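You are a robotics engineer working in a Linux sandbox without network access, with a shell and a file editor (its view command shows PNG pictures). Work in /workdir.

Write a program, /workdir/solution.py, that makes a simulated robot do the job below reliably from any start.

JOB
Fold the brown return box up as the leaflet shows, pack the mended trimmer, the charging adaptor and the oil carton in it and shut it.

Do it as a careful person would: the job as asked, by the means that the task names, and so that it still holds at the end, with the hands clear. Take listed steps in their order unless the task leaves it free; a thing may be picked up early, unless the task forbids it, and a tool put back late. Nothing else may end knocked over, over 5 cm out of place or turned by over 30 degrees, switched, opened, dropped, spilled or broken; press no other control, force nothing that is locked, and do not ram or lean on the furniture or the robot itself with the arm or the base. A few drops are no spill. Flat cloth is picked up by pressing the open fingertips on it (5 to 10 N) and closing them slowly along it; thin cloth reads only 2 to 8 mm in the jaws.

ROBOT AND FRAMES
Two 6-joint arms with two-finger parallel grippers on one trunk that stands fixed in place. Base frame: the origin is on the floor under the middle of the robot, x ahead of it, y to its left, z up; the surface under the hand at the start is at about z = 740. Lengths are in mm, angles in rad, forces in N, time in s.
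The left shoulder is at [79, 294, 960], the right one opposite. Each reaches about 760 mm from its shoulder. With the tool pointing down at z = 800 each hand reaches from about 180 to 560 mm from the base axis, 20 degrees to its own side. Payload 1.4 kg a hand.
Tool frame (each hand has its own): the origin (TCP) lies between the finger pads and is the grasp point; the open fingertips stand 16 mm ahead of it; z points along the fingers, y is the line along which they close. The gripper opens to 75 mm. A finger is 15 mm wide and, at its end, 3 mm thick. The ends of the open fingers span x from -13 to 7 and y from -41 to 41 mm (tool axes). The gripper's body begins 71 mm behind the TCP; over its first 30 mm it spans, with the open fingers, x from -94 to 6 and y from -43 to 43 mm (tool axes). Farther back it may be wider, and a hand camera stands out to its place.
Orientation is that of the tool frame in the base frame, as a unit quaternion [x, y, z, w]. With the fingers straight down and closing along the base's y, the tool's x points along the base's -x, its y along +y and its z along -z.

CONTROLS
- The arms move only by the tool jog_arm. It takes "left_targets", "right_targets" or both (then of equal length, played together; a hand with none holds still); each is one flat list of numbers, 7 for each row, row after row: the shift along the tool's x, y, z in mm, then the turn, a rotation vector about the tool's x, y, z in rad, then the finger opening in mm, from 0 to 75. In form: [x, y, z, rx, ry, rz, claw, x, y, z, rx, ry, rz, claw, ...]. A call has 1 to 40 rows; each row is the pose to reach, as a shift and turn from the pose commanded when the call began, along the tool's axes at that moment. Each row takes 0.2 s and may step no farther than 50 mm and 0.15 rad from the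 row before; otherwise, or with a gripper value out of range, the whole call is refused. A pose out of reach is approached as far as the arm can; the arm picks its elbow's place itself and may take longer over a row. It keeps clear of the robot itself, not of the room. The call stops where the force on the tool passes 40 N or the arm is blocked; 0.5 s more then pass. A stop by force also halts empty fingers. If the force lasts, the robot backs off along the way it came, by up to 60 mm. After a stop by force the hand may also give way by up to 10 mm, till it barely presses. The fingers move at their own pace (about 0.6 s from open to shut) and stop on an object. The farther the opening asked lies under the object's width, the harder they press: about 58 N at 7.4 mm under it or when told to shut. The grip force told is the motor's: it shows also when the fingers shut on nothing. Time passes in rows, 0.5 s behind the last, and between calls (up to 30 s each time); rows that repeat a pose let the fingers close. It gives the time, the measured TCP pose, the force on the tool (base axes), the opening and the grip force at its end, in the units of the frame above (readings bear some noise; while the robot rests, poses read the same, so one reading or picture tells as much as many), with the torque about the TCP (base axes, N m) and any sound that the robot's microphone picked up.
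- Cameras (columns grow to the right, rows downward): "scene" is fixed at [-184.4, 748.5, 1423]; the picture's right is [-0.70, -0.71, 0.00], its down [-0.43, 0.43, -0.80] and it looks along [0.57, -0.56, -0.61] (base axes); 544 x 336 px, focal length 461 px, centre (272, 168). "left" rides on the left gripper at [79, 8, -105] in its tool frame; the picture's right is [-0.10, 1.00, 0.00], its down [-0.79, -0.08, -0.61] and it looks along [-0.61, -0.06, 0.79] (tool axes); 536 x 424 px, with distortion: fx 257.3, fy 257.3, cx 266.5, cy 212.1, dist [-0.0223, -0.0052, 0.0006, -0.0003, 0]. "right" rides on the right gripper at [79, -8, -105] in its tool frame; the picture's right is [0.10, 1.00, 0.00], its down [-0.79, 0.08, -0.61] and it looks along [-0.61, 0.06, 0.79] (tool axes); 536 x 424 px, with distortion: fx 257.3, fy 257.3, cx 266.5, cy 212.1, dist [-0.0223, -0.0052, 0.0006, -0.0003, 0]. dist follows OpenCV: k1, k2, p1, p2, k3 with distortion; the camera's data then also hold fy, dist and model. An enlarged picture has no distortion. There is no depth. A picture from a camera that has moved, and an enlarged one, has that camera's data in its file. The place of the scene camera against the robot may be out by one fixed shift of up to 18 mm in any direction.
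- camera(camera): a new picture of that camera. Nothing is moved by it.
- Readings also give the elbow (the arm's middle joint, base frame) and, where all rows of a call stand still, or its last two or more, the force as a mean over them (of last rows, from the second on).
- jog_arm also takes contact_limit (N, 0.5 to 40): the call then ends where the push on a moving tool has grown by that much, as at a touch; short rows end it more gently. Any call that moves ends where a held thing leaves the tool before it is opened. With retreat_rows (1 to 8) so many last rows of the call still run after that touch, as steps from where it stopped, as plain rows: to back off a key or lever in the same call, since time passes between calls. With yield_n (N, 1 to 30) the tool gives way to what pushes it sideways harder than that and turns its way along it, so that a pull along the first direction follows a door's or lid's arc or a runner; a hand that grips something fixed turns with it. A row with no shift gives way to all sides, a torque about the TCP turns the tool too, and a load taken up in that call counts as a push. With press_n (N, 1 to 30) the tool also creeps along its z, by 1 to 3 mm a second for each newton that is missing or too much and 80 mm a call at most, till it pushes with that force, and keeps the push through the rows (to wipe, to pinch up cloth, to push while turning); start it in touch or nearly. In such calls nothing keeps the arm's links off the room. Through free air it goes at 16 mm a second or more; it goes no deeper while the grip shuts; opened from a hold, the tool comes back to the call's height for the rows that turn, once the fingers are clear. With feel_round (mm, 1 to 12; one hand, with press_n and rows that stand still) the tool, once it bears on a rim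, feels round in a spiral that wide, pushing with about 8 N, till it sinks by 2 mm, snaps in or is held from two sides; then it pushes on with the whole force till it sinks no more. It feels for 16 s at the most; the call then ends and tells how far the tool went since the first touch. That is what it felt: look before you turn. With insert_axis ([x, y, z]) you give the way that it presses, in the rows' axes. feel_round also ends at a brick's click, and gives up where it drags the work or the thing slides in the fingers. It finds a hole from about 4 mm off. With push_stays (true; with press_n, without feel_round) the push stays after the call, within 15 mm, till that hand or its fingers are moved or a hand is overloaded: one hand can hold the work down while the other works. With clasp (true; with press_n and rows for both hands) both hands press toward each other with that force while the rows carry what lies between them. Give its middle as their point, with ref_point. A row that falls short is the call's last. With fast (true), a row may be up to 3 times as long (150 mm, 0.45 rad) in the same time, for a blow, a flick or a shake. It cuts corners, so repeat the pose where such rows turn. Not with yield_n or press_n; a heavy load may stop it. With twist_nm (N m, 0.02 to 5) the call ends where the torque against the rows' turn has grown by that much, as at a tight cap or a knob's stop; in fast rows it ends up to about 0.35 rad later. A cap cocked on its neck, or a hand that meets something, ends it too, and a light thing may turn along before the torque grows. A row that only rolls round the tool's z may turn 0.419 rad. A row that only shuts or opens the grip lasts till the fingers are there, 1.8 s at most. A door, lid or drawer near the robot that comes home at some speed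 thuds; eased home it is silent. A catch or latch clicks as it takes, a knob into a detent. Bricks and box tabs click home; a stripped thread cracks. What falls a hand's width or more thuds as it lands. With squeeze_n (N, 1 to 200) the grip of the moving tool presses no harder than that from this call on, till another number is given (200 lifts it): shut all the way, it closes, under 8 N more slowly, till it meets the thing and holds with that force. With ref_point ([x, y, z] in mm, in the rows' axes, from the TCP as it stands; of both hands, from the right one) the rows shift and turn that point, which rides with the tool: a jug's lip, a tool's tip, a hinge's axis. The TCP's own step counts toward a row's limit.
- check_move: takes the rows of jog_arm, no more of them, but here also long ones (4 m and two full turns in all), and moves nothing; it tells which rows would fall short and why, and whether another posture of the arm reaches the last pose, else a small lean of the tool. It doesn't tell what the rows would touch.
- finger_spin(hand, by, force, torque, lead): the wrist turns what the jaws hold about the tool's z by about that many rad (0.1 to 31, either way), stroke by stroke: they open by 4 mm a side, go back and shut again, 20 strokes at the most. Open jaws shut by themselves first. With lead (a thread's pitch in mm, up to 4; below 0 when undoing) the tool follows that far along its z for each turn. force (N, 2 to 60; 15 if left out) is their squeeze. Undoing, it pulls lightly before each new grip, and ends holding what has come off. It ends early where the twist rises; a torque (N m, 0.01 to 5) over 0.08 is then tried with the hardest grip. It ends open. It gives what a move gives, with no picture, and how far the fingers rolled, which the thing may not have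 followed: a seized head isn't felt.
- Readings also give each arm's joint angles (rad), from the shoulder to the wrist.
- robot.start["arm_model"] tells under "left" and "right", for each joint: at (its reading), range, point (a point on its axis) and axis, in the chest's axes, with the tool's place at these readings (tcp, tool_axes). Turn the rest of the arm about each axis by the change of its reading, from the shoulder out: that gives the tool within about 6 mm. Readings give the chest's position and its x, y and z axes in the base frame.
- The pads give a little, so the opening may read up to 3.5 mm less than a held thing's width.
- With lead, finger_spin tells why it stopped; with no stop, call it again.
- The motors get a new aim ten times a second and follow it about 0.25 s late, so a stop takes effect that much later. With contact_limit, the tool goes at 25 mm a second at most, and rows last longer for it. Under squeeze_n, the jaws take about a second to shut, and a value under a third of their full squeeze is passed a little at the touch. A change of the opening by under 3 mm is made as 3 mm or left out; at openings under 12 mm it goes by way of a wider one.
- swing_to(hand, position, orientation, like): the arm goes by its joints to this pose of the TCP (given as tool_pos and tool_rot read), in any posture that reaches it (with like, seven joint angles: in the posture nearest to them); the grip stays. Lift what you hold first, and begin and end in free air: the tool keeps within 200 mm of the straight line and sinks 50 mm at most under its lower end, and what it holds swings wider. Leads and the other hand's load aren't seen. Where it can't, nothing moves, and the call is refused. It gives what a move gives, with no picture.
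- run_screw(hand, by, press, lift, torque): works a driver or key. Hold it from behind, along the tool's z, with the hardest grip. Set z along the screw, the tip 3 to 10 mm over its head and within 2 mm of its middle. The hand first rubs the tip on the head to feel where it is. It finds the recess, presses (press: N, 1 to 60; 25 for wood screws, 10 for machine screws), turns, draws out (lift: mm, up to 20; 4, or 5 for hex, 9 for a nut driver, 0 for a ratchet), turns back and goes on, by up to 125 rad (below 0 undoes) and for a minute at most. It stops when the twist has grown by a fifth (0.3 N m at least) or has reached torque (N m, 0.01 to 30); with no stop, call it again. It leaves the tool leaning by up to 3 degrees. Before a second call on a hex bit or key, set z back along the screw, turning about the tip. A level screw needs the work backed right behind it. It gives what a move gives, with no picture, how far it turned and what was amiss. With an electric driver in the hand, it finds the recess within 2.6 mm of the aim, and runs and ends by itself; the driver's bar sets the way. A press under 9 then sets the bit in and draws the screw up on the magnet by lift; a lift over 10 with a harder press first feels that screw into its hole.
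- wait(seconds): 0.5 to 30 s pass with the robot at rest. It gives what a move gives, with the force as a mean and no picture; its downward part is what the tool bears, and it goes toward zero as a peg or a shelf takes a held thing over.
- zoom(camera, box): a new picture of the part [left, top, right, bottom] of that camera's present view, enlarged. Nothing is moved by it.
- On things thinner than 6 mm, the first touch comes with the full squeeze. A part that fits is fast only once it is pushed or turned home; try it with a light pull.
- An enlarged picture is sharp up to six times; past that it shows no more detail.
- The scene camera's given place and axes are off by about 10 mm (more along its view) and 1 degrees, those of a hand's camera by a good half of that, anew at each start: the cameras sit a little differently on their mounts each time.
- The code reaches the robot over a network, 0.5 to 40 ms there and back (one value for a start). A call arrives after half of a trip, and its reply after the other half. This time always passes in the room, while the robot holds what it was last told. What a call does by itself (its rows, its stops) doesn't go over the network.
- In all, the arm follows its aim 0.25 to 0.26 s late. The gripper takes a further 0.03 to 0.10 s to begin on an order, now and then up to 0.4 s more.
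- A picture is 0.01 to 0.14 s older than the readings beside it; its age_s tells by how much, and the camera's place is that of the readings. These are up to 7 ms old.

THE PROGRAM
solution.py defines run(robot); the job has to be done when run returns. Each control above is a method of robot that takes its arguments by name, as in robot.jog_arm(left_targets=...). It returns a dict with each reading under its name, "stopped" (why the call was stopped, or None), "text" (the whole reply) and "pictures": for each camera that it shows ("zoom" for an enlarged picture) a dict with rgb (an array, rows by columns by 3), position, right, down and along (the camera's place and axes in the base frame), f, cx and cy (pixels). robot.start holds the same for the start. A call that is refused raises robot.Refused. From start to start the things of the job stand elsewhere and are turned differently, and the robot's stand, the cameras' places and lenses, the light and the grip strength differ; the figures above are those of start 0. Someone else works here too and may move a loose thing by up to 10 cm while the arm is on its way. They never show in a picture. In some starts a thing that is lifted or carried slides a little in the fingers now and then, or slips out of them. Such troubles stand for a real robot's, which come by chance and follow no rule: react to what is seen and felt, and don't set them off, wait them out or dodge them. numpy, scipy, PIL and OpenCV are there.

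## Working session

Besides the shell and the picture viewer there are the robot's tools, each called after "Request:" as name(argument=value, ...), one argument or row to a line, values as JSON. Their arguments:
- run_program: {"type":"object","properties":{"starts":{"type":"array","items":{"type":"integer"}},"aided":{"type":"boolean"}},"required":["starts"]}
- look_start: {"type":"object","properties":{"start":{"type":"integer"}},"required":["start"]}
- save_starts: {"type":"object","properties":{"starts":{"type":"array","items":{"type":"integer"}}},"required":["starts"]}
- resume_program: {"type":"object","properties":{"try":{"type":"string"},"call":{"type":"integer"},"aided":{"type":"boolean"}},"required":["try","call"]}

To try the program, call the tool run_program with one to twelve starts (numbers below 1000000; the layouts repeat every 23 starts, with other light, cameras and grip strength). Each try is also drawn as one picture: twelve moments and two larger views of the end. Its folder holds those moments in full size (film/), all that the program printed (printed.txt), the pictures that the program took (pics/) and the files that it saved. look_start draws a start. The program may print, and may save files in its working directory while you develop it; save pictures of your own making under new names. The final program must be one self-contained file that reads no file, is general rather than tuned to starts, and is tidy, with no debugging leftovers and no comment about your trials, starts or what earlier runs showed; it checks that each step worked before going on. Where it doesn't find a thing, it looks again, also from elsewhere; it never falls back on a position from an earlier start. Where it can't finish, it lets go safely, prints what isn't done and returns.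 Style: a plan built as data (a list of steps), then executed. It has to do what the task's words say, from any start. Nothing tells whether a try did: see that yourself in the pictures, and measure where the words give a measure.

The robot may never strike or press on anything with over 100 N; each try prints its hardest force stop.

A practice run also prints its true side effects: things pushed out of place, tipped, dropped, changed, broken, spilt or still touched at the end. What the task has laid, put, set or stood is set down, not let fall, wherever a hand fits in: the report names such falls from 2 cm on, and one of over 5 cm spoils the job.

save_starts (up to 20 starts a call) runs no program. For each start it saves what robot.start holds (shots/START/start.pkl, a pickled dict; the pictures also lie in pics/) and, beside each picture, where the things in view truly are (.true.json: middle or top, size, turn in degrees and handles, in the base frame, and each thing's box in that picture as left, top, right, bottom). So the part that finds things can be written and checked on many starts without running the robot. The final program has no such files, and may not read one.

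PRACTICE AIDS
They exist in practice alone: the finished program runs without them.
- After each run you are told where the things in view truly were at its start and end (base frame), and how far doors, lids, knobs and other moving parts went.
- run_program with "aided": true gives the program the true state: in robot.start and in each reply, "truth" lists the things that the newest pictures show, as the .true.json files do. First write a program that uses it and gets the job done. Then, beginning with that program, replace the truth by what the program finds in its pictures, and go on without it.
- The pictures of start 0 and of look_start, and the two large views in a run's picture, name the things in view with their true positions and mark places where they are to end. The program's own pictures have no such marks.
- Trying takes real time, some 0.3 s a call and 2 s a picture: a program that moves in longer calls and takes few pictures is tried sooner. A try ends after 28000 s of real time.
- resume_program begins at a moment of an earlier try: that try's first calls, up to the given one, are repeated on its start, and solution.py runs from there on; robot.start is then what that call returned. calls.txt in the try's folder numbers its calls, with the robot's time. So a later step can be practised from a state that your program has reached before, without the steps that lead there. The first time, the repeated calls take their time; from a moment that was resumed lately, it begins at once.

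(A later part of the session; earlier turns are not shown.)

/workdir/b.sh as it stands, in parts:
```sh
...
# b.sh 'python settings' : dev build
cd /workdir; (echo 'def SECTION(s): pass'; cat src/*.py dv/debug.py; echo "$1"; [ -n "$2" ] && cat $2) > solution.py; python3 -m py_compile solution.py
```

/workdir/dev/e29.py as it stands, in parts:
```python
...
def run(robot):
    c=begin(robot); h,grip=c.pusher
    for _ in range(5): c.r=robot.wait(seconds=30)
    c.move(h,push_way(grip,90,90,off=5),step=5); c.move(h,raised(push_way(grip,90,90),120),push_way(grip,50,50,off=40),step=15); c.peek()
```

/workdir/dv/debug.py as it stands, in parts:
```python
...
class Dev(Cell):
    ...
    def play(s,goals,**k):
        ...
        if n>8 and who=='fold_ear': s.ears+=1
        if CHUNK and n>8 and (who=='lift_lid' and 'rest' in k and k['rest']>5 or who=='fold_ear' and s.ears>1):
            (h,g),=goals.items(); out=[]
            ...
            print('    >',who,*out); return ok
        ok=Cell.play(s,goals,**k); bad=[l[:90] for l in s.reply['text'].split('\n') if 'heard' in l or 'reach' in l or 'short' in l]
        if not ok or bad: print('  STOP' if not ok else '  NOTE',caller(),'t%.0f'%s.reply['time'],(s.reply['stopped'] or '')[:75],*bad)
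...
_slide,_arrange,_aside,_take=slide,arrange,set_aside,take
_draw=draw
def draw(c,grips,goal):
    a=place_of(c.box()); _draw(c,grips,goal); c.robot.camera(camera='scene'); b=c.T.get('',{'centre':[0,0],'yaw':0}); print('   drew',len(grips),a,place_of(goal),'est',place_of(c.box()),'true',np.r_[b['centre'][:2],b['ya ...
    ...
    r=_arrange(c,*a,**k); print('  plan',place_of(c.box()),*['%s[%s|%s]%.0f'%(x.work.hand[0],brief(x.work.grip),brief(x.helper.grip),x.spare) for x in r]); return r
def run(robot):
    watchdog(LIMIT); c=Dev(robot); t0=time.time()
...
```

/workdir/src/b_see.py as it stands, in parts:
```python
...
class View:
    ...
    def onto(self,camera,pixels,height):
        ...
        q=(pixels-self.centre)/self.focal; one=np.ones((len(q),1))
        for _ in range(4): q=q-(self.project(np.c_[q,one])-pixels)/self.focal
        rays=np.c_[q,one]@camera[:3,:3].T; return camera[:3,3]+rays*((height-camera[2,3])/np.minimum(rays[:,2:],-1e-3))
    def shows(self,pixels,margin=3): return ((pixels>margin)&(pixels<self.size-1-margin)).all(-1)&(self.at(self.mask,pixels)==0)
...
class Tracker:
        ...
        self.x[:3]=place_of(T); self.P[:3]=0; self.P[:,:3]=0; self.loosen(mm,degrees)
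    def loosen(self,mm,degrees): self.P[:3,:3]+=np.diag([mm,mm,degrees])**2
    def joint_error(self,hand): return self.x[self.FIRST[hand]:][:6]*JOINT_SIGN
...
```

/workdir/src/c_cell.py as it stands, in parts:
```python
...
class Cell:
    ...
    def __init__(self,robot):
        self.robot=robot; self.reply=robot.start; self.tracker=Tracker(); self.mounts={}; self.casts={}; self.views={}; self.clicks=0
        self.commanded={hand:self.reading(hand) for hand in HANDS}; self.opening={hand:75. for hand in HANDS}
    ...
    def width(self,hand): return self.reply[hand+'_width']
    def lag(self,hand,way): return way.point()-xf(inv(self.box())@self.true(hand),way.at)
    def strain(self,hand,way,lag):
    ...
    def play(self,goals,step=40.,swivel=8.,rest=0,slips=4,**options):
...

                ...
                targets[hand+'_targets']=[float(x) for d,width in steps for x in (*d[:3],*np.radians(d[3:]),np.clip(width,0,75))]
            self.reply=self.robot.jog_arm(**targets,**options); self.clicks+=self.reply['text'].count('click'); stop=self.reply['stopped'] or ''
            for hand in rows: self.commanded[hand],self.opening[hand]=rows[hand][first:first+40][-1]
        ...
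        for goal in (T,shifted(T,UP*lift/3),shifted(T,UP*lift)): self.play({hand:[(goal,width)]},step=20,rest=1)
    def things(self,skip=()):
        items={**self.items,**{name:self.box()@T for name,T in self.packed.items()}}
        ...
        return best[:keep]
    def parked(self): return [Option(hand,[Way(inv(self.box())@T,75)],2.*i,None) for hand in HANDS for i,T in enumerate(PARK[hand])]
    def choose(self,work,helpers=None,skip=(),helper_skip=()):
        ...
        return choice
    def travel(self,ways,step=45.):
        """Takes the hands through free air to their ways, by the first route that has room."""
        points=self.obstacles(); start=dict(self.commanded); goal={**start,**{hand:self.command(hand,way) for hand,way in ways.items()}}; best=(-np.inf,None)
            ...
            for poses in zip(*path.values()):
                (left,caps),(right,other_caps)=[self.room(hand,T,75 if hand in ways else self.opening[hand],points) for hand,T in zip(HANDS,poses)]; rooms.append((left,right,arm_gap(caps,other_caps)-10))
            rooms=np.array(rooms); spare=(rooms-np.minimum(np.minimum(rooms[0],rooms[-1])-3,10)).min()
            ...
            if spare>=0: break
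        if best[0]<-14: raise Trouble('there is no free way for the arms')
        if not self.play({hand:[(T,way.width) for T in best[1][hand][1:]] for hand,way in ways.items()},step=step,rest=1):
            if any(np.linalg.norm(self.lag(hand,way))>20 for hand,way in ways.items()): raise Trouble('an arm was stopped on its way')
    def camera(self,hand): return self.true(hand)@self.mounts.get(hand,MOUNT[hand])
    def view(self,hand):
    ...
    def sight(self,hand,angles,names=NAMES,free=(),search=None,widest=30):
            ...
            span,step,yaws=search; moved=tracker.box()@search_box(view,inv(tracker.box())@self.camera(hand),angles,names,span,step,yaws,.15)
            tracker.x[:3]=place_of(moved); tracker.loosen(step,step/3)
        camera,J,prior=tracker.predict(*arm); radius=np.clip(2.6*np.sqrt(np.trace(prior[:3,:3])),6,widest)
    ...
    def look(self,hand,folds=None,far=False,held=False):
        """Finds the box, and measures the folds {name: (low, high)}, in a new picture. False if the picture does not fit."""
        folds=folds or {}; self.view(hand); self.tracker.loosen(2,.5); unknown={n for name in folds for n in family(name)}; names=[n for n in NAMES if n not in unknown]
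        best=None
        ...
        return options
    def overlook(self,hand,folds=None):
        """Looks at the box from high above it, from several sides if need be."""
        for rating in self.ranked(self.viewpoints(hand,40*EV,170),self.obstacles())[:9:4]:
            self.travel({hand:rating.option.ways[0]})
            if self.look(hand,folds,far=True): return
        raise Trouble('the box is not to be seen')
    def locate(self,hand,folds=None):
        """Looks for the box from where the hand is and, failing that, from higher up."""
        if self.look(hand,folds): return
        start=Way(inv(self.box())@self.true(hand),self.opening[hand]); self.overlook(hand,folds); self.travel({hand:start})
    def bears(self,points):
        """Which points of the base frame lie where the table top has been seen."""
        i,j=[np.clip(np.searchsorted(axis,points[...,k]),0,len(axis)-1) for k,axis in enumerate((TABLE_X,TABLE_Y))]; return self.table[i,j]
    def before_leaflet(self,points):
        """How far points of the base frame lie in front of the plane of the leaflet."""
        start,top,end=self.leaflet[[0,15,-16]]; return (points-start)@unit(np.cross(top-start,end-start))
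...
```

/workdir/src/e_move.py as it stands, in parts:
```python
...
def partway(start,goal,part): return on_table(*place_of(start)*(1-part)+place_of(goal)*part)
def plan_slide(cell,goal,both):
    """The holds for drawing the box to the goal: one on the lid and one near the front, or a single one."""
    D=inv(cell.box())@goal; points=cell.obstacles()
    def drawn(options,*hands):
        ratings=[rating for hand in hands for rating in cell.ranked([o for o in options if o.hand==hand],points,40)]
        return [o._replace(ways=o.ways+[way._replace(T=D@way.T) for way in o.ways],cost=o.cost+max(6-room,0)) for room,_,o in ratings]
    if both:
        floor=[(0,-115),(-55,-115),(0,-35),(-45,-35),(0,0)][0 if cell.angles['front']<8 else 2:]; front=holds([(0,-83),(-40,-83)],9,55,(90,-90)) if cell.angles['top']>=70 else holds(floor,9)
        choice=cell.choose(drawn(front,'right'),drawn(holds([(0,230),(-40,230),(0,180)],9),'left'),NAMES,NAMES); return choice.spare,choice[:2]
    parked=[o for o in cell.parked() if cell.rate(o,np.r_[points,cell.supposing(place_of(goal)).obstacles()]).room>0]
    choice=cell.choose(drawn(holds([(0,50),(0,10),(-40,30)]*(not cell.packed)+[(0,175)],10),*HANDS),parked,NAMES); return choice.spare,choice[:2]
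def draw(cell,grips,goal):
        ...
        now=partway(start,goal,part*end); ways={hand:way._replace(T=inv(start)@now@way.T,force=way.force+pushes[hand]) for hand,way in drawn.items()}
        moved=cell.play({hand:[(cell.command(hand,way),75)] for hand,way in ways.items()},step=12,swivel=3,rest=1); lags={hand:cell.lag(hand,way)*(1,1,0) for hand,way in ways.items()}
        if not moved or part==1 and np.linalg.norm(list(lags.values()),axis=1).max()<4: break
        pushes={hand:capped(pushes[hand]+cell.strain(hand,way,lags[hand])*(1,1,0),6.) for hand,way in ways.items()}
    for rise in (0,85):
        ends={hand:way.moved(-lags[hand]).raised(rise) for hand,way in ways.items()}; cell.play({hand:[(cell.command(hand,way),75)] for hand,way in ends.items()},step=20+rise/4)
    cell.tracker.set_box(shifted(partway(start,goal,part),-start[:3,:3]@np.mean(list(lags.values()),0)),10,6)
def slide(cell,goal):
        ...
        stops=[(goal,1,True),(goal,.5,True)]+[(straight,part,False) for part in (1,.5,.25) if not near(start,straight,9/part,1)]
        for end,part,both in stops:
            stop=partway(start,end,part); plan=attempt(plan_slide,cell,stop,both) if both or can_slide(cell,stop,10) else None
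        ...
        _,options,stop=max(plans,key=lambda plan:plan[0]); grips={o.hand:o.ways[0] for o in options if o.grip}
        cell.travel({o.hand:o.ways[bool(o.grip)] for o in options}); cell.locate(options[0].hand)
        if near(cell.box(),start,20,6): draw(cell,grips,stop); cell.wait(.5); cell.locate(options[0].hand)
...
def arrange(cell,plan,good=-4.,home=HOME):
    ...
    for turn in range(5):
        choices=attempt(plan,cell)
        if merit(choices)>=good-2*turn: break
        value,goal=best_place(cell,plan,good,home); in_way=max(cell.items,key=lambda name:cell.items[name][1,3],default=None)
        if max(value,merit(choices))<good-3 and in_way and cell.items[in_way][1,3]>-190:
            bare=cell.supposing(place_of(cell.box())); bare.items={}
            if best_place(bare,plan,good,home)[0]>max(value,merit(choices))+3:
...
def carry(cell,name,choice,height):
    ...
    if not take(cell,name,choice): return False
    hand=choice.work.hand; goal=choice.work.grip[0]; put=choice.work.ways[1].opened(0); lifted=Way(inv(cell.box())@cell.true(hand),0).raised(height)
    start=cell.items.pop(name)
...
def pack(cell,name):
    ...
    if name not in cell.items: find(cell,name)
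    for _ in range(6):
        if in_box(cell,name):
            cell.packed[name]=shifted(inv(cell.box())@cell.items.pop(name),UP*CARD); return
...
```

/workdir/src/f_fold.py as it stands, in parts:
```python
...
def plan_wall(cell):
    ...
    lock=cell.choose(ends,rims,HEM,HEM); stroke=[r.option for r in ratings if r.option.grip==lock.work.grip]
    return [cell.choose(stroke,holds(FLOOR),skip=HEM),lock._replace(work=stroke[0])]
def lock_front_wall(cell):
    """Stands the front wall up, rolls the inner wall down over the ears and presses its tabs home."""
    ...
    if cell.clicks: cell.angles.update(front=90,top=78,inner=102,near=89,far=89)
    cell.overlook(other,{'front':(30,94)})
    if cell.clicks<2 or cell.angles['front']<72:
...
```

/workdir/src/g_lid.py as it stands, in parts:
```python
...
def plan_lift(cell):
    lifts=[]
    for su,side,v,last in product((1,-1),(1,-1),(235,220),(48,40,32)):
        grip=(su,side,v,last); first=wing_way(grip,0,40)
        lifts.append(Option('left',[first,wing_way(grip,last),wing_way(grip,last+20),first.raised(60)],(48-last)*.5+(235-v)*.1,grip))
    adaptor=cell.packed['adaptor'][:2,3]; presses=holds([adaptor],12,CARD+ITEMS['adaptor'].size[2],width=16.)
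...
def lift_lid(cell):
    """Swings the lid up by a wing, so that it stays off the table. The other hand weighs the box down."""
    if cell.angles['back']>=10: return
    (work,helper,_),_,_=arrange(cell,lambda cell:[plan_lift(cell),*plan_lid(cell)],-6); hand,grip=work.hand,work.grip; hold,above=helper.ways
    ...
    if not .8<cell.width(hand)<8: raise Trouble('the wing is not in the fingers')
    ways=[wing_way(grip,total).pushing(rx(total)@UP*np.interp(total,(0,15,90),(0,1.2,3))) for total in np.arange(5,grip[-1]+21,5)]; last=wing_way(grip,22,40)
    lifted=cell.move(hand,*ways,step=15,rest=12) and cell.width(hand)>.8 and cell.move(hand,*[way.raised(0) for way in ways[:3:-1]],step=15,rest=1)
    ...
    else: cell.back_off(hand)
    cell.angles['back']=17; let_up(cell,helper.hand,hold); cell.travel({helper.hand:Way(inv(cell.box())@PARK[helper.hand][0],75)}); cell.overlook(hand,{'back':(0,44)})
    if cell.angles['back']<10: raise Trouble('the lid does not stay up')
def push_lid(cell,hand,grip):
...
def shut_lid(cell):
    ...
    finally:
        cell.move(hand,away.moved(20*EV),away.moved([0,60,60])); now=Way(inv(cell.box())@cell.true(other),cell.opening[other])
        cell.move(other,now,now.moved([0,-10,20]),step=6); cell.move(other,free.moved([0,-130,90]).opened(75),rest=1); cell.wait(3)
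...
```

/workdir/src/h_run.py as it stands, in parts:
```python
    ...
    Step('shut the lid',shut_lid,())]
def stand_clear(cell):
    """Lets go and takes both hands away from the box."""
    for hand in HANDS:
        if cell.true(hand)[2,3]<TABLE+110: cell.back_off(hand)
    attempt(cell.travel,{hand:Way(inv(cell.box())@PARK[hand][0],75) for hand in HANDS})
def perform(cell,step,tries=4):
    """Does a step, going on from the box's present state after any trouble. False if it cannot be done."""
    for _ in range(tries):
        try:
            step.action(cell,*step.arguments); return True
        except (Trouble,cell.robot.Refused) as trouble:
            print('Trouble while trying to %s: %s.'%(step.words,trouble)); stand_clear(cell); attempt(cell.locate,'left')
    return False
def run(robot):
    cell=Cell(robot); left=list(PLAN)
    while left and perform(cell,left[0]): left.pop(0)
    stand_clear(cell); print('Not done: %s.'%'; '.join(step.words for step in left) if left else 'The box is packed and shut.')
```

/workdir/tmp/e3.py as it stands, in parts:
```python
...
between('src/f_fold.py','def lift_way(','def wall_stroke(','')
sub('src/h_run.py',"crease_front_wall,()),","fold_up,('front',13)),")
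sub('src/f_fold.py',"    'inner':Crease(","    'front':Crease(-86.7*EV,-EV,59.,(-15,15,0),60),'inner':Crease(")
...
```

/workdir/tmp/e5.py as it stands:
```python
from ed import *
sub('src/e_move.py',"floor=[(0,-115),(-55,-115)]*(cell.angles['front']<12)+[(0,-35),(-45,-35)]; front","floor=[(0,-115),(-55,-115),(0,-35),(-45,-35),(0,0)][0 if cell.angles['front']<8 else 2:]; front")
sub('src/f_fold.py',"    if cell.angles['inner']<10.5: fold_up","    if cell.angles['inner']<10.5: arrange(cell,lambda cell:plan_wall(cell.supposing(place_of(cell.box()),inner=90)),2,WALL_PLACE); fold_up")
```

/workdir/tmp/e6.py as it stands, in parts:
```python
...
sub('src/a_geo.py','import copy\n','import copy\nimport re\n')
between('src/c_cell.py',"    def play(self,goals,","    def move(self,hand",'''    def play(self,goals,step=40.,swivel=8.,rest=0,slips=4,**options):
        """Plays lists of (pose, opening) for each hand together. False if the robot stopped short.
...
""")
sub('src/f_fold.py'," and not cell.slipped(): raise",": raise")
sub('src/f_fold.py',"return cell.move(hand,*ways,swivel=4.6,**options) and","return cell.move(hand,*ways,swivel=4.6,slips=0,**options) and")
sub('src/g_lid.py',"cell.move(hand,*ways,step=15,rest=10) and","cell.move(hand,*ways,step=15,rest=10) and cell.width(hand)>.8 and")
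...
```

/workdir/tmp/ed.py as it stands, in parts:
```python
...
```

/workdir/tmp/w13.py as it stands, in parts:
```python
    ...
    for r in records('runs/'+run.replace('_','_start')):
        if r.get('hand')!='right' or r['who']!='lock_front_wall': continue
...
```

```bash
cd /workdir; cat > tmp/w15.py <<'E'
import sys; sys.path.insert(0,'.')
from tl import *
tiles=[]
for run in '072_1 072_17 072_10 073_7 073_10 073_12'.split():
    for r in records('runs/'+run.replace('_','_start')):
        if 'hand' not in r or r['who']!='lock_front_wall': continue
        c=cell_of(r); k=r['known']; b=r['box']; B=np.r_[b['centre'][:2],b['yaw']]
        if r['hand']=='right':
            b0=place_of(c.box()); a0=dict(c.angles); ok=c.look('right',{'front':(5,92),'inner':(55,125)})
            print(run,r['pic'],'R',ok,'was %.0f %.0f'%(a0['front'],a0['inner']),'now %.0f %.0f'%(c.angles['front'],c.angles['inner']),'true %.0f %.0f %.0f'%(k['front'],k['inner'],k['top']),place_of(c.box())-B)
        elif c.angles['top']==54:
            lag=xf(inv(c.box())@c.true('right'),TIP); b0=place_of(c.box())
            c.tracker.x[:3]=place_of(c.box()@pose([0,lag[1]+78.5,0])); b1=place_of(c.box())
            ok=c.look('left',{'front':(70,110)},held=True)
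            print(run,r['pic'],'L',ok,'rtip',lag,'err before',b0-B,'shifted',b1-B,'after',place_of(c.box())-B,'front %.0f'%c.angles['front'],'true %.0f %.0f %.0f'%(k['front'],k['top'],k['inner']))
            im=draw(c,'left'); cv2.putText(im,run,(4,14),0,.5,(255,255,0)); tiles.append(im)
sheet(tiles)
E
python3 tmp/w15.py
```

```text
072_1 56 R True was 19 86 now 17 88 true 17 86 1 [-4.2  5.3  0.5]
072_1 57 L True rtip [-48.  -80.6  22.6] err before [-2.3  1.2  0.7] shifted [-2.1 -0.9  0.7] after [-2.5 -1.4  0.3] front 92 true 90 57 120
072_17 69 R True was 24 86 now 20 85 true 19 84 2 [0.3 1.4 0.4]
072_17 70 L False rtip [ -64.6 -101.1   18.5] err before [15.1 19.6 -0.8] shifted [17.9 -2.8 -0.8] after [17.9 -2.8 -0.8] front 90 true 90 59 120
072_10 65 R True was 22 88 now 19 87 true 19 85 2 [-1.   6.2  0.1]
072_10 66 L True rtip [-44.4 -78.3  24.8] err before [-2.6  4.3 -0. ] shifted [-2.7  4.5 -0. ] after [-1.4  4.2  0.2] front 91 true 90 56 121
073_7 78 R True was 13 87 now 19 87 true 19 85 2 [ 0.5  6.5 -0.2]
073_7 81 R True was 50 87 now 51 88 true 52 85 1 [ 0.8  7.7 -0. ]
073_7 82 L True rtip [-54.8 -89.1  26.8] err before [ 2.7 11.9 -0.2] shifted [ 3.   1.3 -0.2] after [3.8 1.1 0.2] front 99 true 90 56 120
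073_10 70 R True was 20 87 now 20 88 true 19 86 2 [-1.9  6.2  0.5]
073_10 71 L True rtip [-53.1 -98.7  19.6] err before [ 8.  20.9 -0.8] shifted [10.2  0.9 -0.8] after [ 0.6 -1.3 -0. ] front 96 true 90 59 120
073_12 81 R True was 22 88 now 18 88 true 18 86 2 [-8.8  3.   0.2]
073_12 84 R True was 50 88 now 20 88 true 19 86 2 [-5.2  1.6  0.2]
073_12 90 R True was 50 88 now 18 69 true 18 69 -1 [-5.3  1.7 -0.5]
073_12 91 L False rtip [-48.9 -41.4  28.4] err before [ -7.8 -94.1   4.5] shifted [-12.  -57.2   4.5] after [-12.  -57.2   4.5] front 90 true 9 0 81
073_12 95 R True was 50 100 now 4 70 true 8 77 -0 [-4.2  3.6  0.3]
```

View /workdir/tmp/i.png

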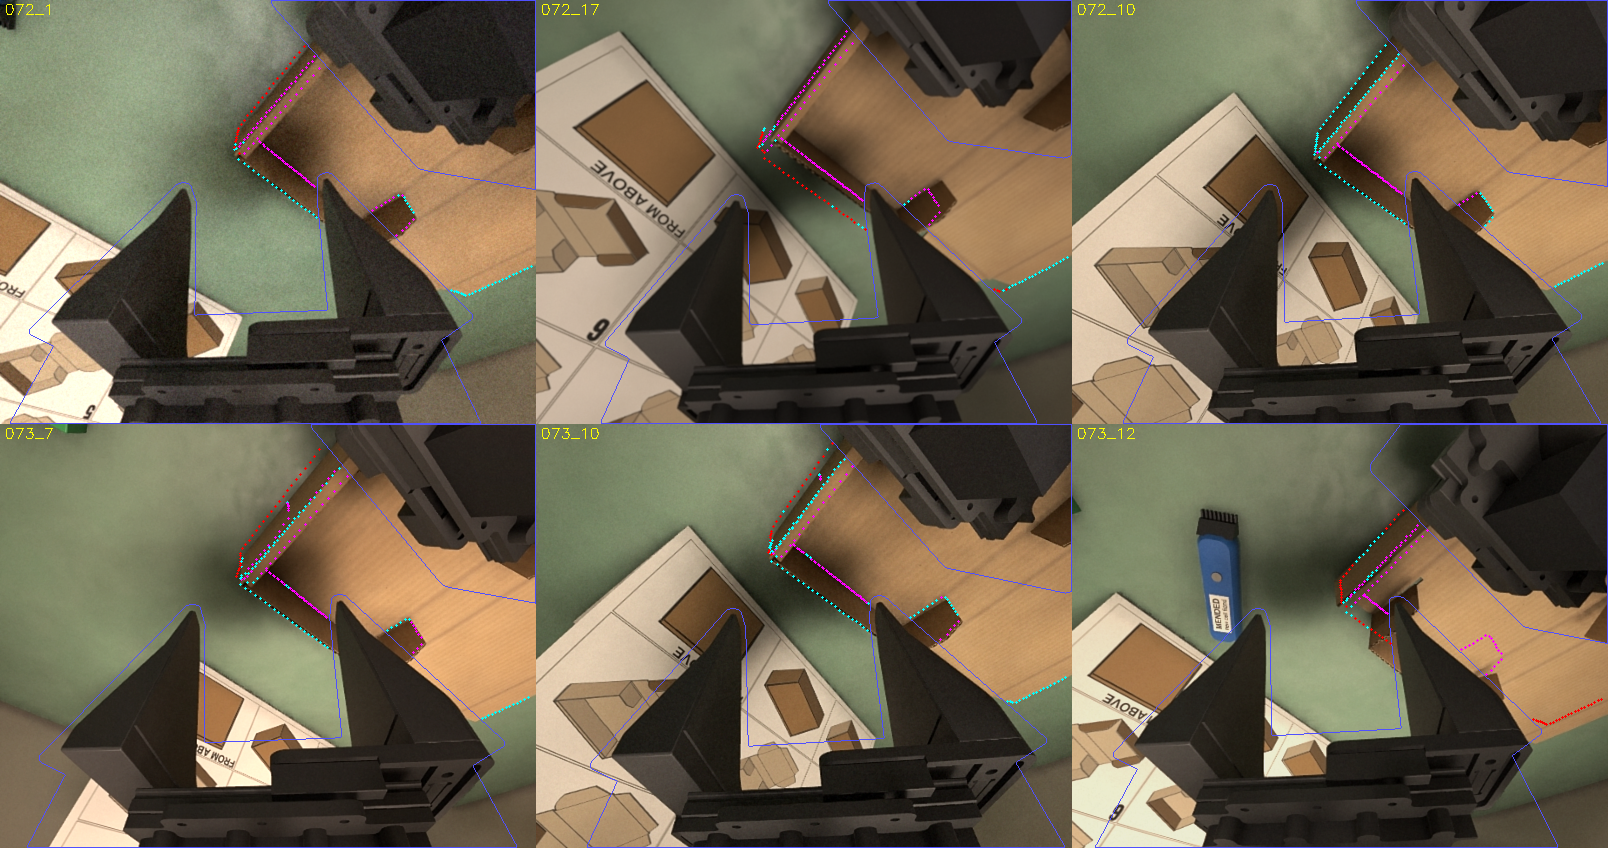

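```bash
cd /workdir; cat > tmp/p1.py <<'E'
from ed import *
f='src/b_see.py'
sub(f,"    def loosen(self,mm,degrees)","    def move_box(self,T,mm,degrees):\n        self.x[:3]=place_of(T); self.loosen(mm,degrees)\n    def loosen(self,mm,degrees)")
f='src/c_cell.py'
sub(f,"self.views={}; self.clicks=0","self.views={}; self.clicks=0; self.unsure=set()")
sub(f,"            tracker.x[:3]=place_of(moved); tracker.loosen(step,step/3)","            tracker.move_box(moved,step,step/3)")
sub(f,"    def lag(self,hand,way)","    def here(self,hand): return Way(inv(self.box())@self.true(hand),self.opening[hand])\n    def is_low(self,hand): return self.true(hand)[2,3]<TABLE+85\n    def is_crowded(self): return 'would meet' in self.reply['text']\n    def lag(self,hand,way)")
sub(f,"            self.reply=self.robot.jog_arm(**targets,**options); self.clicks","            try: self.reply=self.robot.jog_arm(**targets,**options)\n            except self.robot.Refused as refusal: raise Trouble(refusal) from refusal\n            self.clicks")
sub(f,"    def things(self,skip=()):",'''    def give_room(self,hand):
        """Shifts a hand a little, the way that gains the most room between the arms."""
        other=self.true(OTHER[hand]); theirs=capsules(posture(OTHER[hand],other),other,75); points=self.obstacles()
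        def room(d):
            spare,caps=self.room(hand,shifted(self.true(hand),d),self.width(hand),points); return 2*min(spare,5)+arm_gap(caps,theirs)
        shifts=[45*unit(d) for d in lattice((-1,0,1),(-1,0,1),(0,1)) if d.any()]
        for d in sorted(shifts,key=room)[:-4:-1]:
            if self.play({hand:[(shifted(self.reading(hand),d),self.opening[hand])]},step=15,rest=1): return
    def things(self,skip=()):''')
sub(f,"    def parked(self):","    def parking(self,hand): return Way(inv(self.box())@PARK[hand][0],75)\n    def parked(self):")
sub(f,'''    def travel(self,ways,step=45.):
        """Takes the hands through free air to their ways, by the first route that has room."""''','''    def route(self,ways):
        """The poses that take the hands through free air to their ways, by the first route that has room."""''')
sub(f,"rooms.append((left,right,arm_gap(caps,other_caps)-10))","rooms.append((left,right,arm_gap(caps,other_caps)-20))")
between(f,"        if best[0]<-14: raise Trouble('there is no free way","    def camera(self,hand)",'''        if best[0]<-18: raise Trouble('there is no free way for the arms')
        return best[1]
    def travel(self,ways,step=45.):
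        """Takes the hands to their ways. Where the arms come too close, they give each other room first."""
        for _ in range(3):
            path=self.route(ways)
            if self.play({hand:[(T,way.width) for T in path[hand][1:]] for hand,way in ways.items()},step=step,rest=1): return
            if all(np.linalg.norm(self.lag(hand,way))<20 for hand,way in ways.items()): return
            if not self.is_crowded(): break
            for hand in ways: self.give_room(hand)
        raise Trouble('an arm was stopped on its way')
''')
sub(f,"names=[n for n in NAMES if n not in unknown]","names=[n for n in NAMES if n not in unknown|self.unsure]")
between(f,"    def overlook(self,hand,folds=None):","    def bears(self,points):",'''    def overlook(self,hand,folds=None):
        """Parks the other hand and looks at the box from high above it, from several sides if need be."""
        for rating in self.ranked(self.viewpoints(hand,40*EV,170),self.obstacles())[:9:4]:
            self.travel({hand:rating.option.ways[0],OTHER[hand]:self.parking(OTHER[hand])})
            if self.look(hand,folds,far=True): return
        raise Trouble('the box is not to be seen')
    def locate(self,hand,folds=None):
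        """Looks for the box from where the hand is and, failing that, from higher up. A box that is held stays put."""
        if self.look(hand,folds): return
        starts={h:self.here(h) for h in HANDS}
        if not self.is_low(OTHER[hand]):
            self.overlook(hand,folds); self.travel(starts); return
        self.move(hand,starts[hand].raised(50),rest=1); seen=self.look(hand,folds); self.go(hand,starts[hand])
        if folds and not seen: raise Trouble('the box is not to be seen')
''')
f='src/e_move.py'
between(f,"def plan_slide(cell,goal,both):","    parked=[o for o in cell.parked() if",'''def plan_slide(cell,goal,both):
    """The holds for drawing the box to the goal: one on the lid and one near the front, or a single one."""
    D=inv(cell.box())@goal; points=cell.obstacles()
    def arrived(hold,above): return [hold._replace(T=D@hold.T,force=hold.force+capped(xf(D,hold.point())-hold.point(),2.5)),above._replace(T=D@above.T)]
    def drawn(options,*hands):
        ratings=[rating for hand in hands for rating in cell.ranked([o for o in options if o.hand==hand],points,40)]
        return [o._replace(ways=o.ways+arrived(*o.ways),cost=o.cost+max(6-room,0)) for room,_,o in ratings]
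    if both:
        floor=[(0,-115),(-55,-115),(0,-35),(-45,-35),(0,0)][0 if cell.angles['front']<8 else 2:]; front=holds([(0,-83),(-40,-83)],9,55,(90,-90)) if cell.angles['top']>=70 else holds(floor,10,width=20.)
        choice=cell.choose(drawn(front,'right'),drawn(holds([(0,230),(-40,230),(0,180)],9),'left'),NAMES,NAMES); return choice.spare,choice[:2]
''')
sub(f,"moved=cell.play({hand:[(cell.command(hand,way),75)] for hand,way in ways.items()}","moved=cell.play({hand:[(cell.command(hand,way),way.width)] for hand,way in ways.items()}")
sub(f,"""    for rise in (0,85):
        ends={hand:way.moved(-lags[hand]).raised(rise) for hand,way in ways.items()}; cell.play({hand:[(cell.command(hand,way),75)] for hand,way in ends.items()},step=20+rise/4)""","""    for rise in (0,85):
        ends={hand:way.moved(-lags[hand]).raised(rise) for hand,way in ways.items()}; cell.play({hand:[(cell.command(hand,way),way.width)] for hand,way in ends.items()},step=20+rise/4)""")
between(f,"    for _ in range(4):\n        start=cell.box(); straight","        for end,part,both in stops:",'''    for _ in range(5):
        start=cell.box(); straight=pose(goal[:3,3],start[:3,:3]); plans=[]
        if near(start,goal,9,3): return
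        way=place_of(inv(start)@goal); most=1/np.ceil(max(np.hypot(*way[:2])/135,abs(way[2])/34))
        stops=[(goal,most,True),(goal,most/2,True)]+[(straight,part,False) for part in (1,.5,.25) if not near(start,straight,9/part,1)]
''')
sub(f,"cell.travel({o.hand:o.ways[bool(o.grip)] for o in options})","cell.travel({o.hand:o.ways[bool(o.grip)].opened(75) for o in options})")
sub(f,"lifted=Way(inv(cell.box())@cell.true(hand),0).raised(height)","lifted=cell.here(hand).opened(0).raised(height)")
between(f,"    for _ in range(6):\n        if in_box(cell,name):",None,'''    set_down=False
    for count in range(7):
        choices=attempt(plan,cell)
        if in_box(cell,name):
            if set_down or not choices or count>4:
                cell.packed[name]=shifted(inv(cell.box())@cell.items.pop(name),UP*CARD); return
        elif merit(choices)<-6:
            if merit(choices)<-8 and best_place(cell,plan,-4,PACKING)[0]<-8: set_aside(cell,name)
            choices=arrange(cell,plan,-6,PACKING)
        set_down=carry(cell,name,*choices,72)
    raise Trouble('the %s is not in the box'%name)
''')
sub(f,"""        choices=attempt(plan,cell)
        if in_box(cell,name):
            if set_down or not choices or count>4:
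                cell.packed[name]=shifted(inv(cell.box())@cell.items.pop(name),UP*CARD); return
        elif merit(choices)<-6:""","""        choices=None if in_box(cell,name) and (set_down or count>4) else attempt(plan,cell)
        if in_box(cell,name) and not choices:
            cell.packed[name]=shifted(inv(cell.box())@cell.items.pop(name),UP*CARD); return
        if merit(choices)<-6 and not in_box(cell,name):""")
f='src/f_fold.py'
sub(f,"return [cell.choose(stroke,holds(FLOOR),skip=HEM),","return [cell.choose(stroke,holds(FLOOR,24),skip=HEM),")
between(f,"def lock_front_wall(cell):",None,'''def roll_wall(cell,hand,grip):
    """Stands the front wall up and rolls the inner wall down, ending with the double wall in the jaws."""
    scoop,roll,last=scoop_ways(grip,cell.angles['front']),roll_ways(grip),pinch_rim(grip); cell.go(hand,scoop[0])
    push=cell.follow(hand,[scoop[1].moved([0,-6,16])],within=1.5,step=15); cell.angles['front']=max(cell.angles['front'],50); cell.unsure=set(HEM[:3])
    push=cell.follow(hand,scoop[1:]+roll[:2],push,most=8,within=4,step=10,swivel=4.6,squeeze_n=55)
    if cell.lag(hand,roll[1])[2]<-10: raise Trouble('the inner wall does not give')
    push=cell.follow(hand,roll[2:],push,most=9,within=9,step=10,swivel=4.6)+roll[-1].force; cell.move(hand,last.opened(3).pushing(push*.5),rest=5)
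    if not (6<cell.width(hand)<13 and cell.lag(hand,last)[2]>-20): raise Trouble('the inner wall does not roll down')
    cell.move(hand,last.opened(14.5).pushing(push*(.5,0,.5)),rest=2); push=cell.follow(hand,[last,last],push*(.5,0,.5),most=8)
    cell.move(hand,last.moved(-cell.lag(hand,last)*(1,1,0)).pushing(push*UP),rest=1)
def find_rim(cell,hand,grip,before):
    """Finds the box after it has been let go but for the double wall, which the other hand holds."""
    def tip(): return cell.here(OTHER[hand]).point()
    cell.travel({hand:rim_way(grip,120).opened(75)}); cell.tracker.move_box(cell.box()@pose([tip()[0]-before[0],tip()[1]+80.5,0]),3,1)
    felt=copy.deepcopy(cell.tracker); cell.look(hand)
    if abs(tip()[1]+80.5)>9: cell.tracker=felt
def press_tabs(cell,hand,grip):
    """Presses on the rim till both tabs click. If the fingertips slide off it, they try again more to the other side."""
    cell.clicks=0; aside=0.; cell.go(hand,rim_way(grip,100),rest=2,squeeze_n=55)
    for spare in (4,-8,0):
        above=rim_way(grip,66).moved(aside*EV); push=cell.follow(hand,[above],within=1.)*(1,1,0)
        for force in (6,12,17,22,26,29,32,35):
            way=rim_way(grip,57.5-force*.12,force).moved(aside*EV); cell.move(hand,way.pushing(way.force+push),step=5,rest=6); lag=cell.lag(hand,way)
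            if cell.clicks>=2 or lag[2]>22: break
        cell.move(hand,above.moved(-lag*(1,1,0)).raised(-4),step=8)
        if cell.clicks>=2: break
        aside+=5*np.sign(lag[1]) if lag[2]>22 else spare
    cell.go(hand,rim_way(grip,120).opened(75),rim_way(grip,150).opened(75).moved(70*EV))
def lock_front_wall(cell):
    """Stands the front wall up, rolls the inner wall down over the ears and presses its tabs home."""
    if cell.angles['top']>=70: return
    (work,helper,_),lock=arrange(cell,plan_wall,-1,WALL_PLACE); hand,other,grip,rim=work.hand,helper.hand,work.grip,lock.helper.grip; hold,above=helper.ways
    cell.travel({hand:scoop_ways(grip,22)[0].raised(20),other:above}); cell.locate(other); hold_down(cell,other,hold)
    cell.locate(hand,{'front':(4,88),'inner':(60,120)}); roll_wall(cell,hand,grip); pinched=cell.here(hand).point(); loose=dict(cell.angles)
    cell.angles.update(front=90,top=56,inner=121,near=88,far=88,**dict.fromkeys(HEM[3:],90)); cell.unsure=set()
    try:
        let_up(cell,other,hold); find_rim(cell,other,rim,pinched); press_tabs(cell,other,rim)
        wide=pinch_rim(grip).opened(30); cell.move(hand,wide,rest=2); cell.go(hand,wide.raised(80))
    finally:
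        if cell.clicks>=2: cell.angles.update(front=90,top=78,inner=102,near=89,far=89)
        else: cell.angles,cell.unsure=loose,set(HEM[:3])
    cell.overlook(other,{'front':(30,94)})
    if cell.clicks<2 or cell.angles['front']<72:
        cell.angles['top']=10; raise Trouble('the tabs have not clicked home')
    cell.angles['front']=90
''')
sub(f,"    cell.clicks=0; aside=0.;","    aside=0.;")
sub(f,"cell.unsure=set()\n    try:","cell.unsure=set(); cell.clicks=0\n    try:")
f='src/g_lid.py'
sub(f,"(235,220),(48,40,32))","(235,220),(48,40))")
sub(f,"wing_way(grip,last+20),","wing_way(grip,68),")
sub(f,"np.arange(5,grip[-1]+21,5)]","np.arange(3,69,5)]")
sub(f,"    if cell.angles['back']>=10: return","    if cell.angles['back']>=6: return")
sub(f,"cell.travel({helper.hand:Way(inv(cell.box())@PARK[helper.hand][0],75)}); cell.overlook","cell.overlook")
sub(f,"    if cell.angles['back']<10: raise","    if cell.angles['back']<6: raise")
sub(f,"now=Way(inv(cell.box())@cell.true(other),cell.opening[other])","now=cell.here(other)")
f='src/h_run.py'
between(f,"def stand_clear(cell):","def run(robot):",'''def stand_clear(cell):
    """Lets go and takes both hands away from the box."""
    for hand in HANDS*3:
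        if cell.is_low(hand):
            attempt(cell.back_off,hand)
            if cell.is_crowded() and not cell.is_low(OTHER[hand]): attempt(cell.give_room,OTHER[hand])
    ways={hand:cell.parking(hand) for hand in HANDS if not cell.is_low(hand)}
    if ways: attempt(cell.travel,ways)
def perform(cell,step,tries=4):
    """Does a step, going on from the box's present state after any trouble. False if it cannot be done."""
    for _ in range(tries):
        try:
            step.action(cell,*step.arguments); return True
        except Exception as trouble:
            report(step,trouble); stand_clear(cell); attempt(cell.locate,'left')
    return False
def report(step,trouble): print('Trouble while trying to %s: %s.'%(step.words,trouble))
''')
f='dv/debug.py'
sub(f,"bad=[l[:90] for l","bad=[l[l.find('row'):][:200] if 'meet' in l else l[:90] for l")
sub(f,"if CHUNK and n>8 and","if CHUNK and len(goals)==1 and n>8 and")
sub(f,"_draw=draw\n","_draw=draw; _report=report\ndef report(step,t):\n    _report(step,t)\n    if not isinstance(t,Trouble): print('Error',traceback.format_exc()[-700:])\n")
E
cp -r src bak/src_073b; PYTHONPATH=tmp python3 tmp/p1.py && ./b.sh 'LIMIT=2300' && python3 -m pyflakes solution.py 2>/dev/null | head; cat dry.py | head -40; cat tmp/w7.py
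```

```text
"""dry.py STARTS: plans the whole job on a mock robot"""
import os,sys,pickle,time,io,contextlib,traceback
os.environ['OMP_NUM_THREADS']=os.environ['OPENBLAS_NUM_THREADS']='1'
SECTION=lambda s:None
for f in sorted(os.listdir('src')):
    if f.endswith('.py'): exec(compile(open('src/'+f).read(),'src/'+f,'exec'))
from vt import truth,trueB
np.set_printoptions(precision=0,suppress=True,linewidth=200)
TN={'trimmer':'mended trimmer','adaptor':'charging adaptor','oil carton':'oil carton'}
ENV=pickle.load(open('tmp/env.pkl','rb')); V='-v' in sys.argv
def callers():
    f=sys._getframe(1); out=[]
    while f: out.append(f); f=f.f_back
    return out
def within(name): return next((f for f in callers() if f.f_code.co_name==name),None)
class Mock:
    Refused=KeyboardInterrupt
    def __init__(m,s): m.start=pickle.load(open(f'shots/{s}/start.pkl','rb')); m.r=dict(m.start,stopped=None,text=''); m.n=m.rows=0
    def T(m,h): return pose(m.r[h+'_tool_pos'],Rotation.from_quat(m.r[h+'_tool_rot']).as_matrix())
    def jog_arm(m,**k):
        m.n+=1; T0={h:m.T(h) for h in HANDS}; T=dict(T0); w={h:m.r[h+'_width'] for h in HANDS}; rows={h:np.reshape(k[h+'_targets'],(-1,7)) for h in HANDS if h+'_targets' in k}; worst=[99]*4
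        for h,r in rows.items():
            d=np.diff(np.r_[np.zeros((1,7)),r],axis=0); assert len(r)<=40 and np.linalg.norm(d[:,:3],axis=1).max()<50
        for i in range(len(list(rows.values())[0])):
            m.rows+=1
            for h in rows: r=rows[h][i]; T[h]=T0[h]@untwist(np.r_[r[:3],np.degrees(r[3:6])]); w[h]=r[6]
            arms={h:posture(h,T[h]) for h in HANDS}; caps={h:capsules(arms[h],T[h],w[h]) for h in HANDS}
            worst=np.minimum(worst,[arm_gap(*caps.values()),min(trunk_gap(caps[h]) for h in rows),min(min(joint_room(arms[h].joints),arms[h].reach) for h in rows),min(point_gap(np.r_[caps[h],hand_bulk(T[h],w[h])],m.leaflet) for h in rows)])
        if (worst<[3,2,0,3]).any(): print('  !%s'%'<'.join(f.f_code.co_name for f in callers()[2:6] if f.f_code.co_name not in('move','play')),worst,end='')
        m.r=dict(m.r,text='click, click' if within('lock_front_wall') and within('lock_front_wall').f_locals.get('force')==29 else '')
        for h in HANDS:
            if h in rows:
                if w[h]<1 and (f:=within('carry')): w[h]=ITEMS[f.f_locals['name']].size[1]
                elif w[h]<1 and (within('lift_lid')): w[h]=2.6
                elif w[h]==3: w[h]=9
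                elif within('roll_up') and (k.get('squeeze_n') in(10,11,12) or k.get('swivel')): w[h]=58
            m.r[h+'_tool_pos']=T[h][:3,3]; m.r[h+'_tool_rot']=Rotation.from_matrix(T[h][:3,:3]).as_quat(); m.r[h+'_width']=w[h]
        return m.r
    def wait(m,**k): return m.r
class Dry(Cell):
import sys; sys.path.insert(0,'.')
from tl import *
def state(run,m):
    c=Cell.__new__(Cell); d=pickle.load(open(f'runs/{run}/state_{m}.pkl','rb')); c.tracker=Tracker(); c.tracker.__dict__.update(d.pop('tracker')); c.__dict__.update(d); c.views={}; return c
def brief(r): return [(x.work.hand,x.work.grip,x.helper.grip,round(x.spare)) for x in r]
if __name__=='__main__':
    for run in ('072_start1','072_start17'):
        c=state(run,15); t=time.time(); print(place_of(c.box()),brief([plan_lift(c),*plan_lid(c)]),time.time()-t,place_of(c.packed['adaptor']))
    c=state('072_start10',12); print(place_of(c.items['oil carton']),c.table_edge)
    class Got(Exception): pass
    import tl
    def fake(cell,name,choice,h):
        print(choice.work.hand,choice.work.grip[1:],choice.spare,place_of(cell.box()@choice.work.grip[0]))
        for w in choice.work.ways:
            T=cell.box()@w.T; a=posture('right',T); caps=capsules(a,T,75); print(T[:3,3],a.joints,'trunk',trunk_gap(caps),[round(trunk_gap(np.array([k,k,k]))) for k in caps])
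        raise Got
    tl.carry=fake
    try: set_aside(c,'oil carton')
    except Got: pass
```

```bash
cd /workdir; cat > tmp/p2.py <<'E'
from ed import *
f='src/f_fold.py'
sub(f,"cell.unsure=set(); cell.clicks=0\n    try:","cell.unsure=set()\n    try:")
sub(f,"cell.locate(hand,{'front':(4,88),'inner':(60,120)}); roll_wall(cell,hand,grip);","cell.locate(hand,{'front':(4,90),'inner':(60,120)})\n    if cell.angles['front']<78: cell.clicks=0\n    roll_wall(cell,hand,grip);")
sub('dry.py',"if within('lock_front_wall') and within('lock_front_wall').f_locals.get('force')==29","if within('press_tabs') and within('press_tabs').f_locals.get('force')==29")
E
PYTHONPATH=tmp python3 tmp/p2.py; sed -n 40,100p dry.py; (time timeout 400 python3 dry.py 2 10) 2>&1 | tail -20 | cut -c1-700
```

```text
class Dry(Cell):
    looks=0
    def view(c,h): c.looks+=1; c.views[h]=None
    def lag(c,h,way): return np.zeros(3)
    def spot(c,v,cam,name): return c.items[name],1.
    def look(c,h,folds=None,far=False):
        c.looks+=1; c.views[h]=None; a=c.angles
        for n in folds or ():
            if within('roll_up'): a[n]+=19
            elif f:=within('press_over'): a[n]=79 if n in('far','near') else 92
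            elif ' ear' in n and 'wide' in within('fold_ear').f_locals: a[n]=86
            elif n=='inner' and folds[n]==(0,110): a[n]=91
            elif n=='front' and folds[n]==(0,50): a[n]=26
        return True
def survey(c):
    c.tracker.set_box(trueB(S),1,1); T=truth(S); c.__dict__.update(ENV[S]); c.items={n:on_table(*T[t]['centre'][:2],T[t]['yaw']) for n,t in TN.items()}; c.robot.leaflet=c.leaflet
    c.table[:]=(TABLE_X>c.table_edge)[:,None]&(TABLE_Y>-450)
    c.travel({hand:Way(inv(c.box())@pose([410,side*170,1010],DOWN@ry(-24)),75) for hand,side in zip(HANDS,(1,-1))})
PLAN[0]=PLAN[0]._replace(action=survey); _slide,_arrange,_aside=slide,arrange,set_aside
def slide(c,goal): print(' >%s'%place_of(goal),end=''); _slide(c,goal)
def set_aside(c,n): print(' aside:'+n[0],end=''); _aside(c,n); print(place_of(c.items[n]),end='')
def arrange(c,*a,**k):
    r=_arrange(c,*a,**k); print(' '+'+'.join(x.work.hand[0]+'%.0f/%.0f'%(x.spare,x.work.cost+x.helper.cost) for x in r),end='')
    if V: print([[g for g in o.grip or () if np.ndim(g)<2] for x in r for o in x[:2]],end='')
    return r
def one(s):
    global S; S=s; out=io.StringIO(); t=time.time()
    with contextlib.redirect_stdout(out):
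        m=Mock(s); m.leaflet=ENV[s]['leaflet']; c=Dry(m); print(s,'edge %d'%ENV[s]['table_edge'],place_of(trueB(s)),end='')
        for step in PLAN:
            w=step.words.split(); print('' if step.action is survey else ' |'+(''.join(x[0] for x in w[2:5]) if w[0] in('turn','fold') else w[2][:3]),end='')
            try: step.action(c,*step.arguments)
            except Trouble as e: print(' TROUBLE',e,end=''); break
            except Exception: print(traceback.format_exc()[-700:]); break
        print('  calls %d rows %d looks %d cpu %.0f'%(m.n,m.rows,c.looks,time.time()-t))
if __name__=='__main__':
    from multiprocessing import Pool
    with Pool(2) as P:
        for o in P.imap(one,[int(a) for a in sys.argv[1:] if a[0]!='-'] or sorted(ENV)): print(o,end='',flush=True)
TypeError: Dry.look() got an unexpected keyword argument 'held'

  calls 456 rows 3132 looks 99 cpu 70
10 edge 190 [320.  76.   7.] |su l17/0 >[412. 135.   0.] l20/8 |fbe l25/3 |nbe l25/1 |ffe >[392. 105.  -8.] r23/5 |nfe >[412. 135.   0.] r25/6 |inn r5/3+r4/2 l3/6 r24/4 |fro l13/0 |fwu r5/3+r4/2 |fwu l17/0 |nwu l24/8 |fu l17/1 |oil aside:o[ 390. -340.  -97.] >[412. 105.   4.] r5/7 |tri |ada >[392.  75.  12.] r2/1 |lid >[412. 135.   0.] l21/4+r25/0+l25/7 |lidTraceback (most recent call last):
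  File "/workdir/dry.py", line 71, in one
    try: step.action(c,*step.arguments)
         ~~~~~~~~~~~^^^^^^^^^^^^^^^^^^^
  File "src/g_lid.py", line 85, in shut_lid
    try: tuck(cell,other,fork,hold)
         ~~~~^^^^^^^^^^^^^^^^^^^^^^
  File "src/g_lid.py", line 74, in tuck
    cell.go(hand,hold.raised(8),hold.moved([0,-70,10]),above.moved(-95*EV),above,rest=1); cell.look(hand,{'lid':(30,70)},held=True)
                                                                                          ~~~~~~~~~^^^^^^^^^^^^^^^^^^^^^^^^^^^^^^^^
TypeError: Dry.look() got an unexpected keyword argument 'held'

  calls 466 rows 3196 looks 101 cpu 73

real	1m14.600s
user	2m22.591s
sys	0m0.198s
```

```bash
cd /workdir; sed -i 's/def look(c,h,folds=None,far=False):/def look(c,h,folds=None,far=False,held=False):/' dry.py; ./b.sh 'LIMIT=2300'; cp -r src bak/src_074
```

```text
(no output)
```

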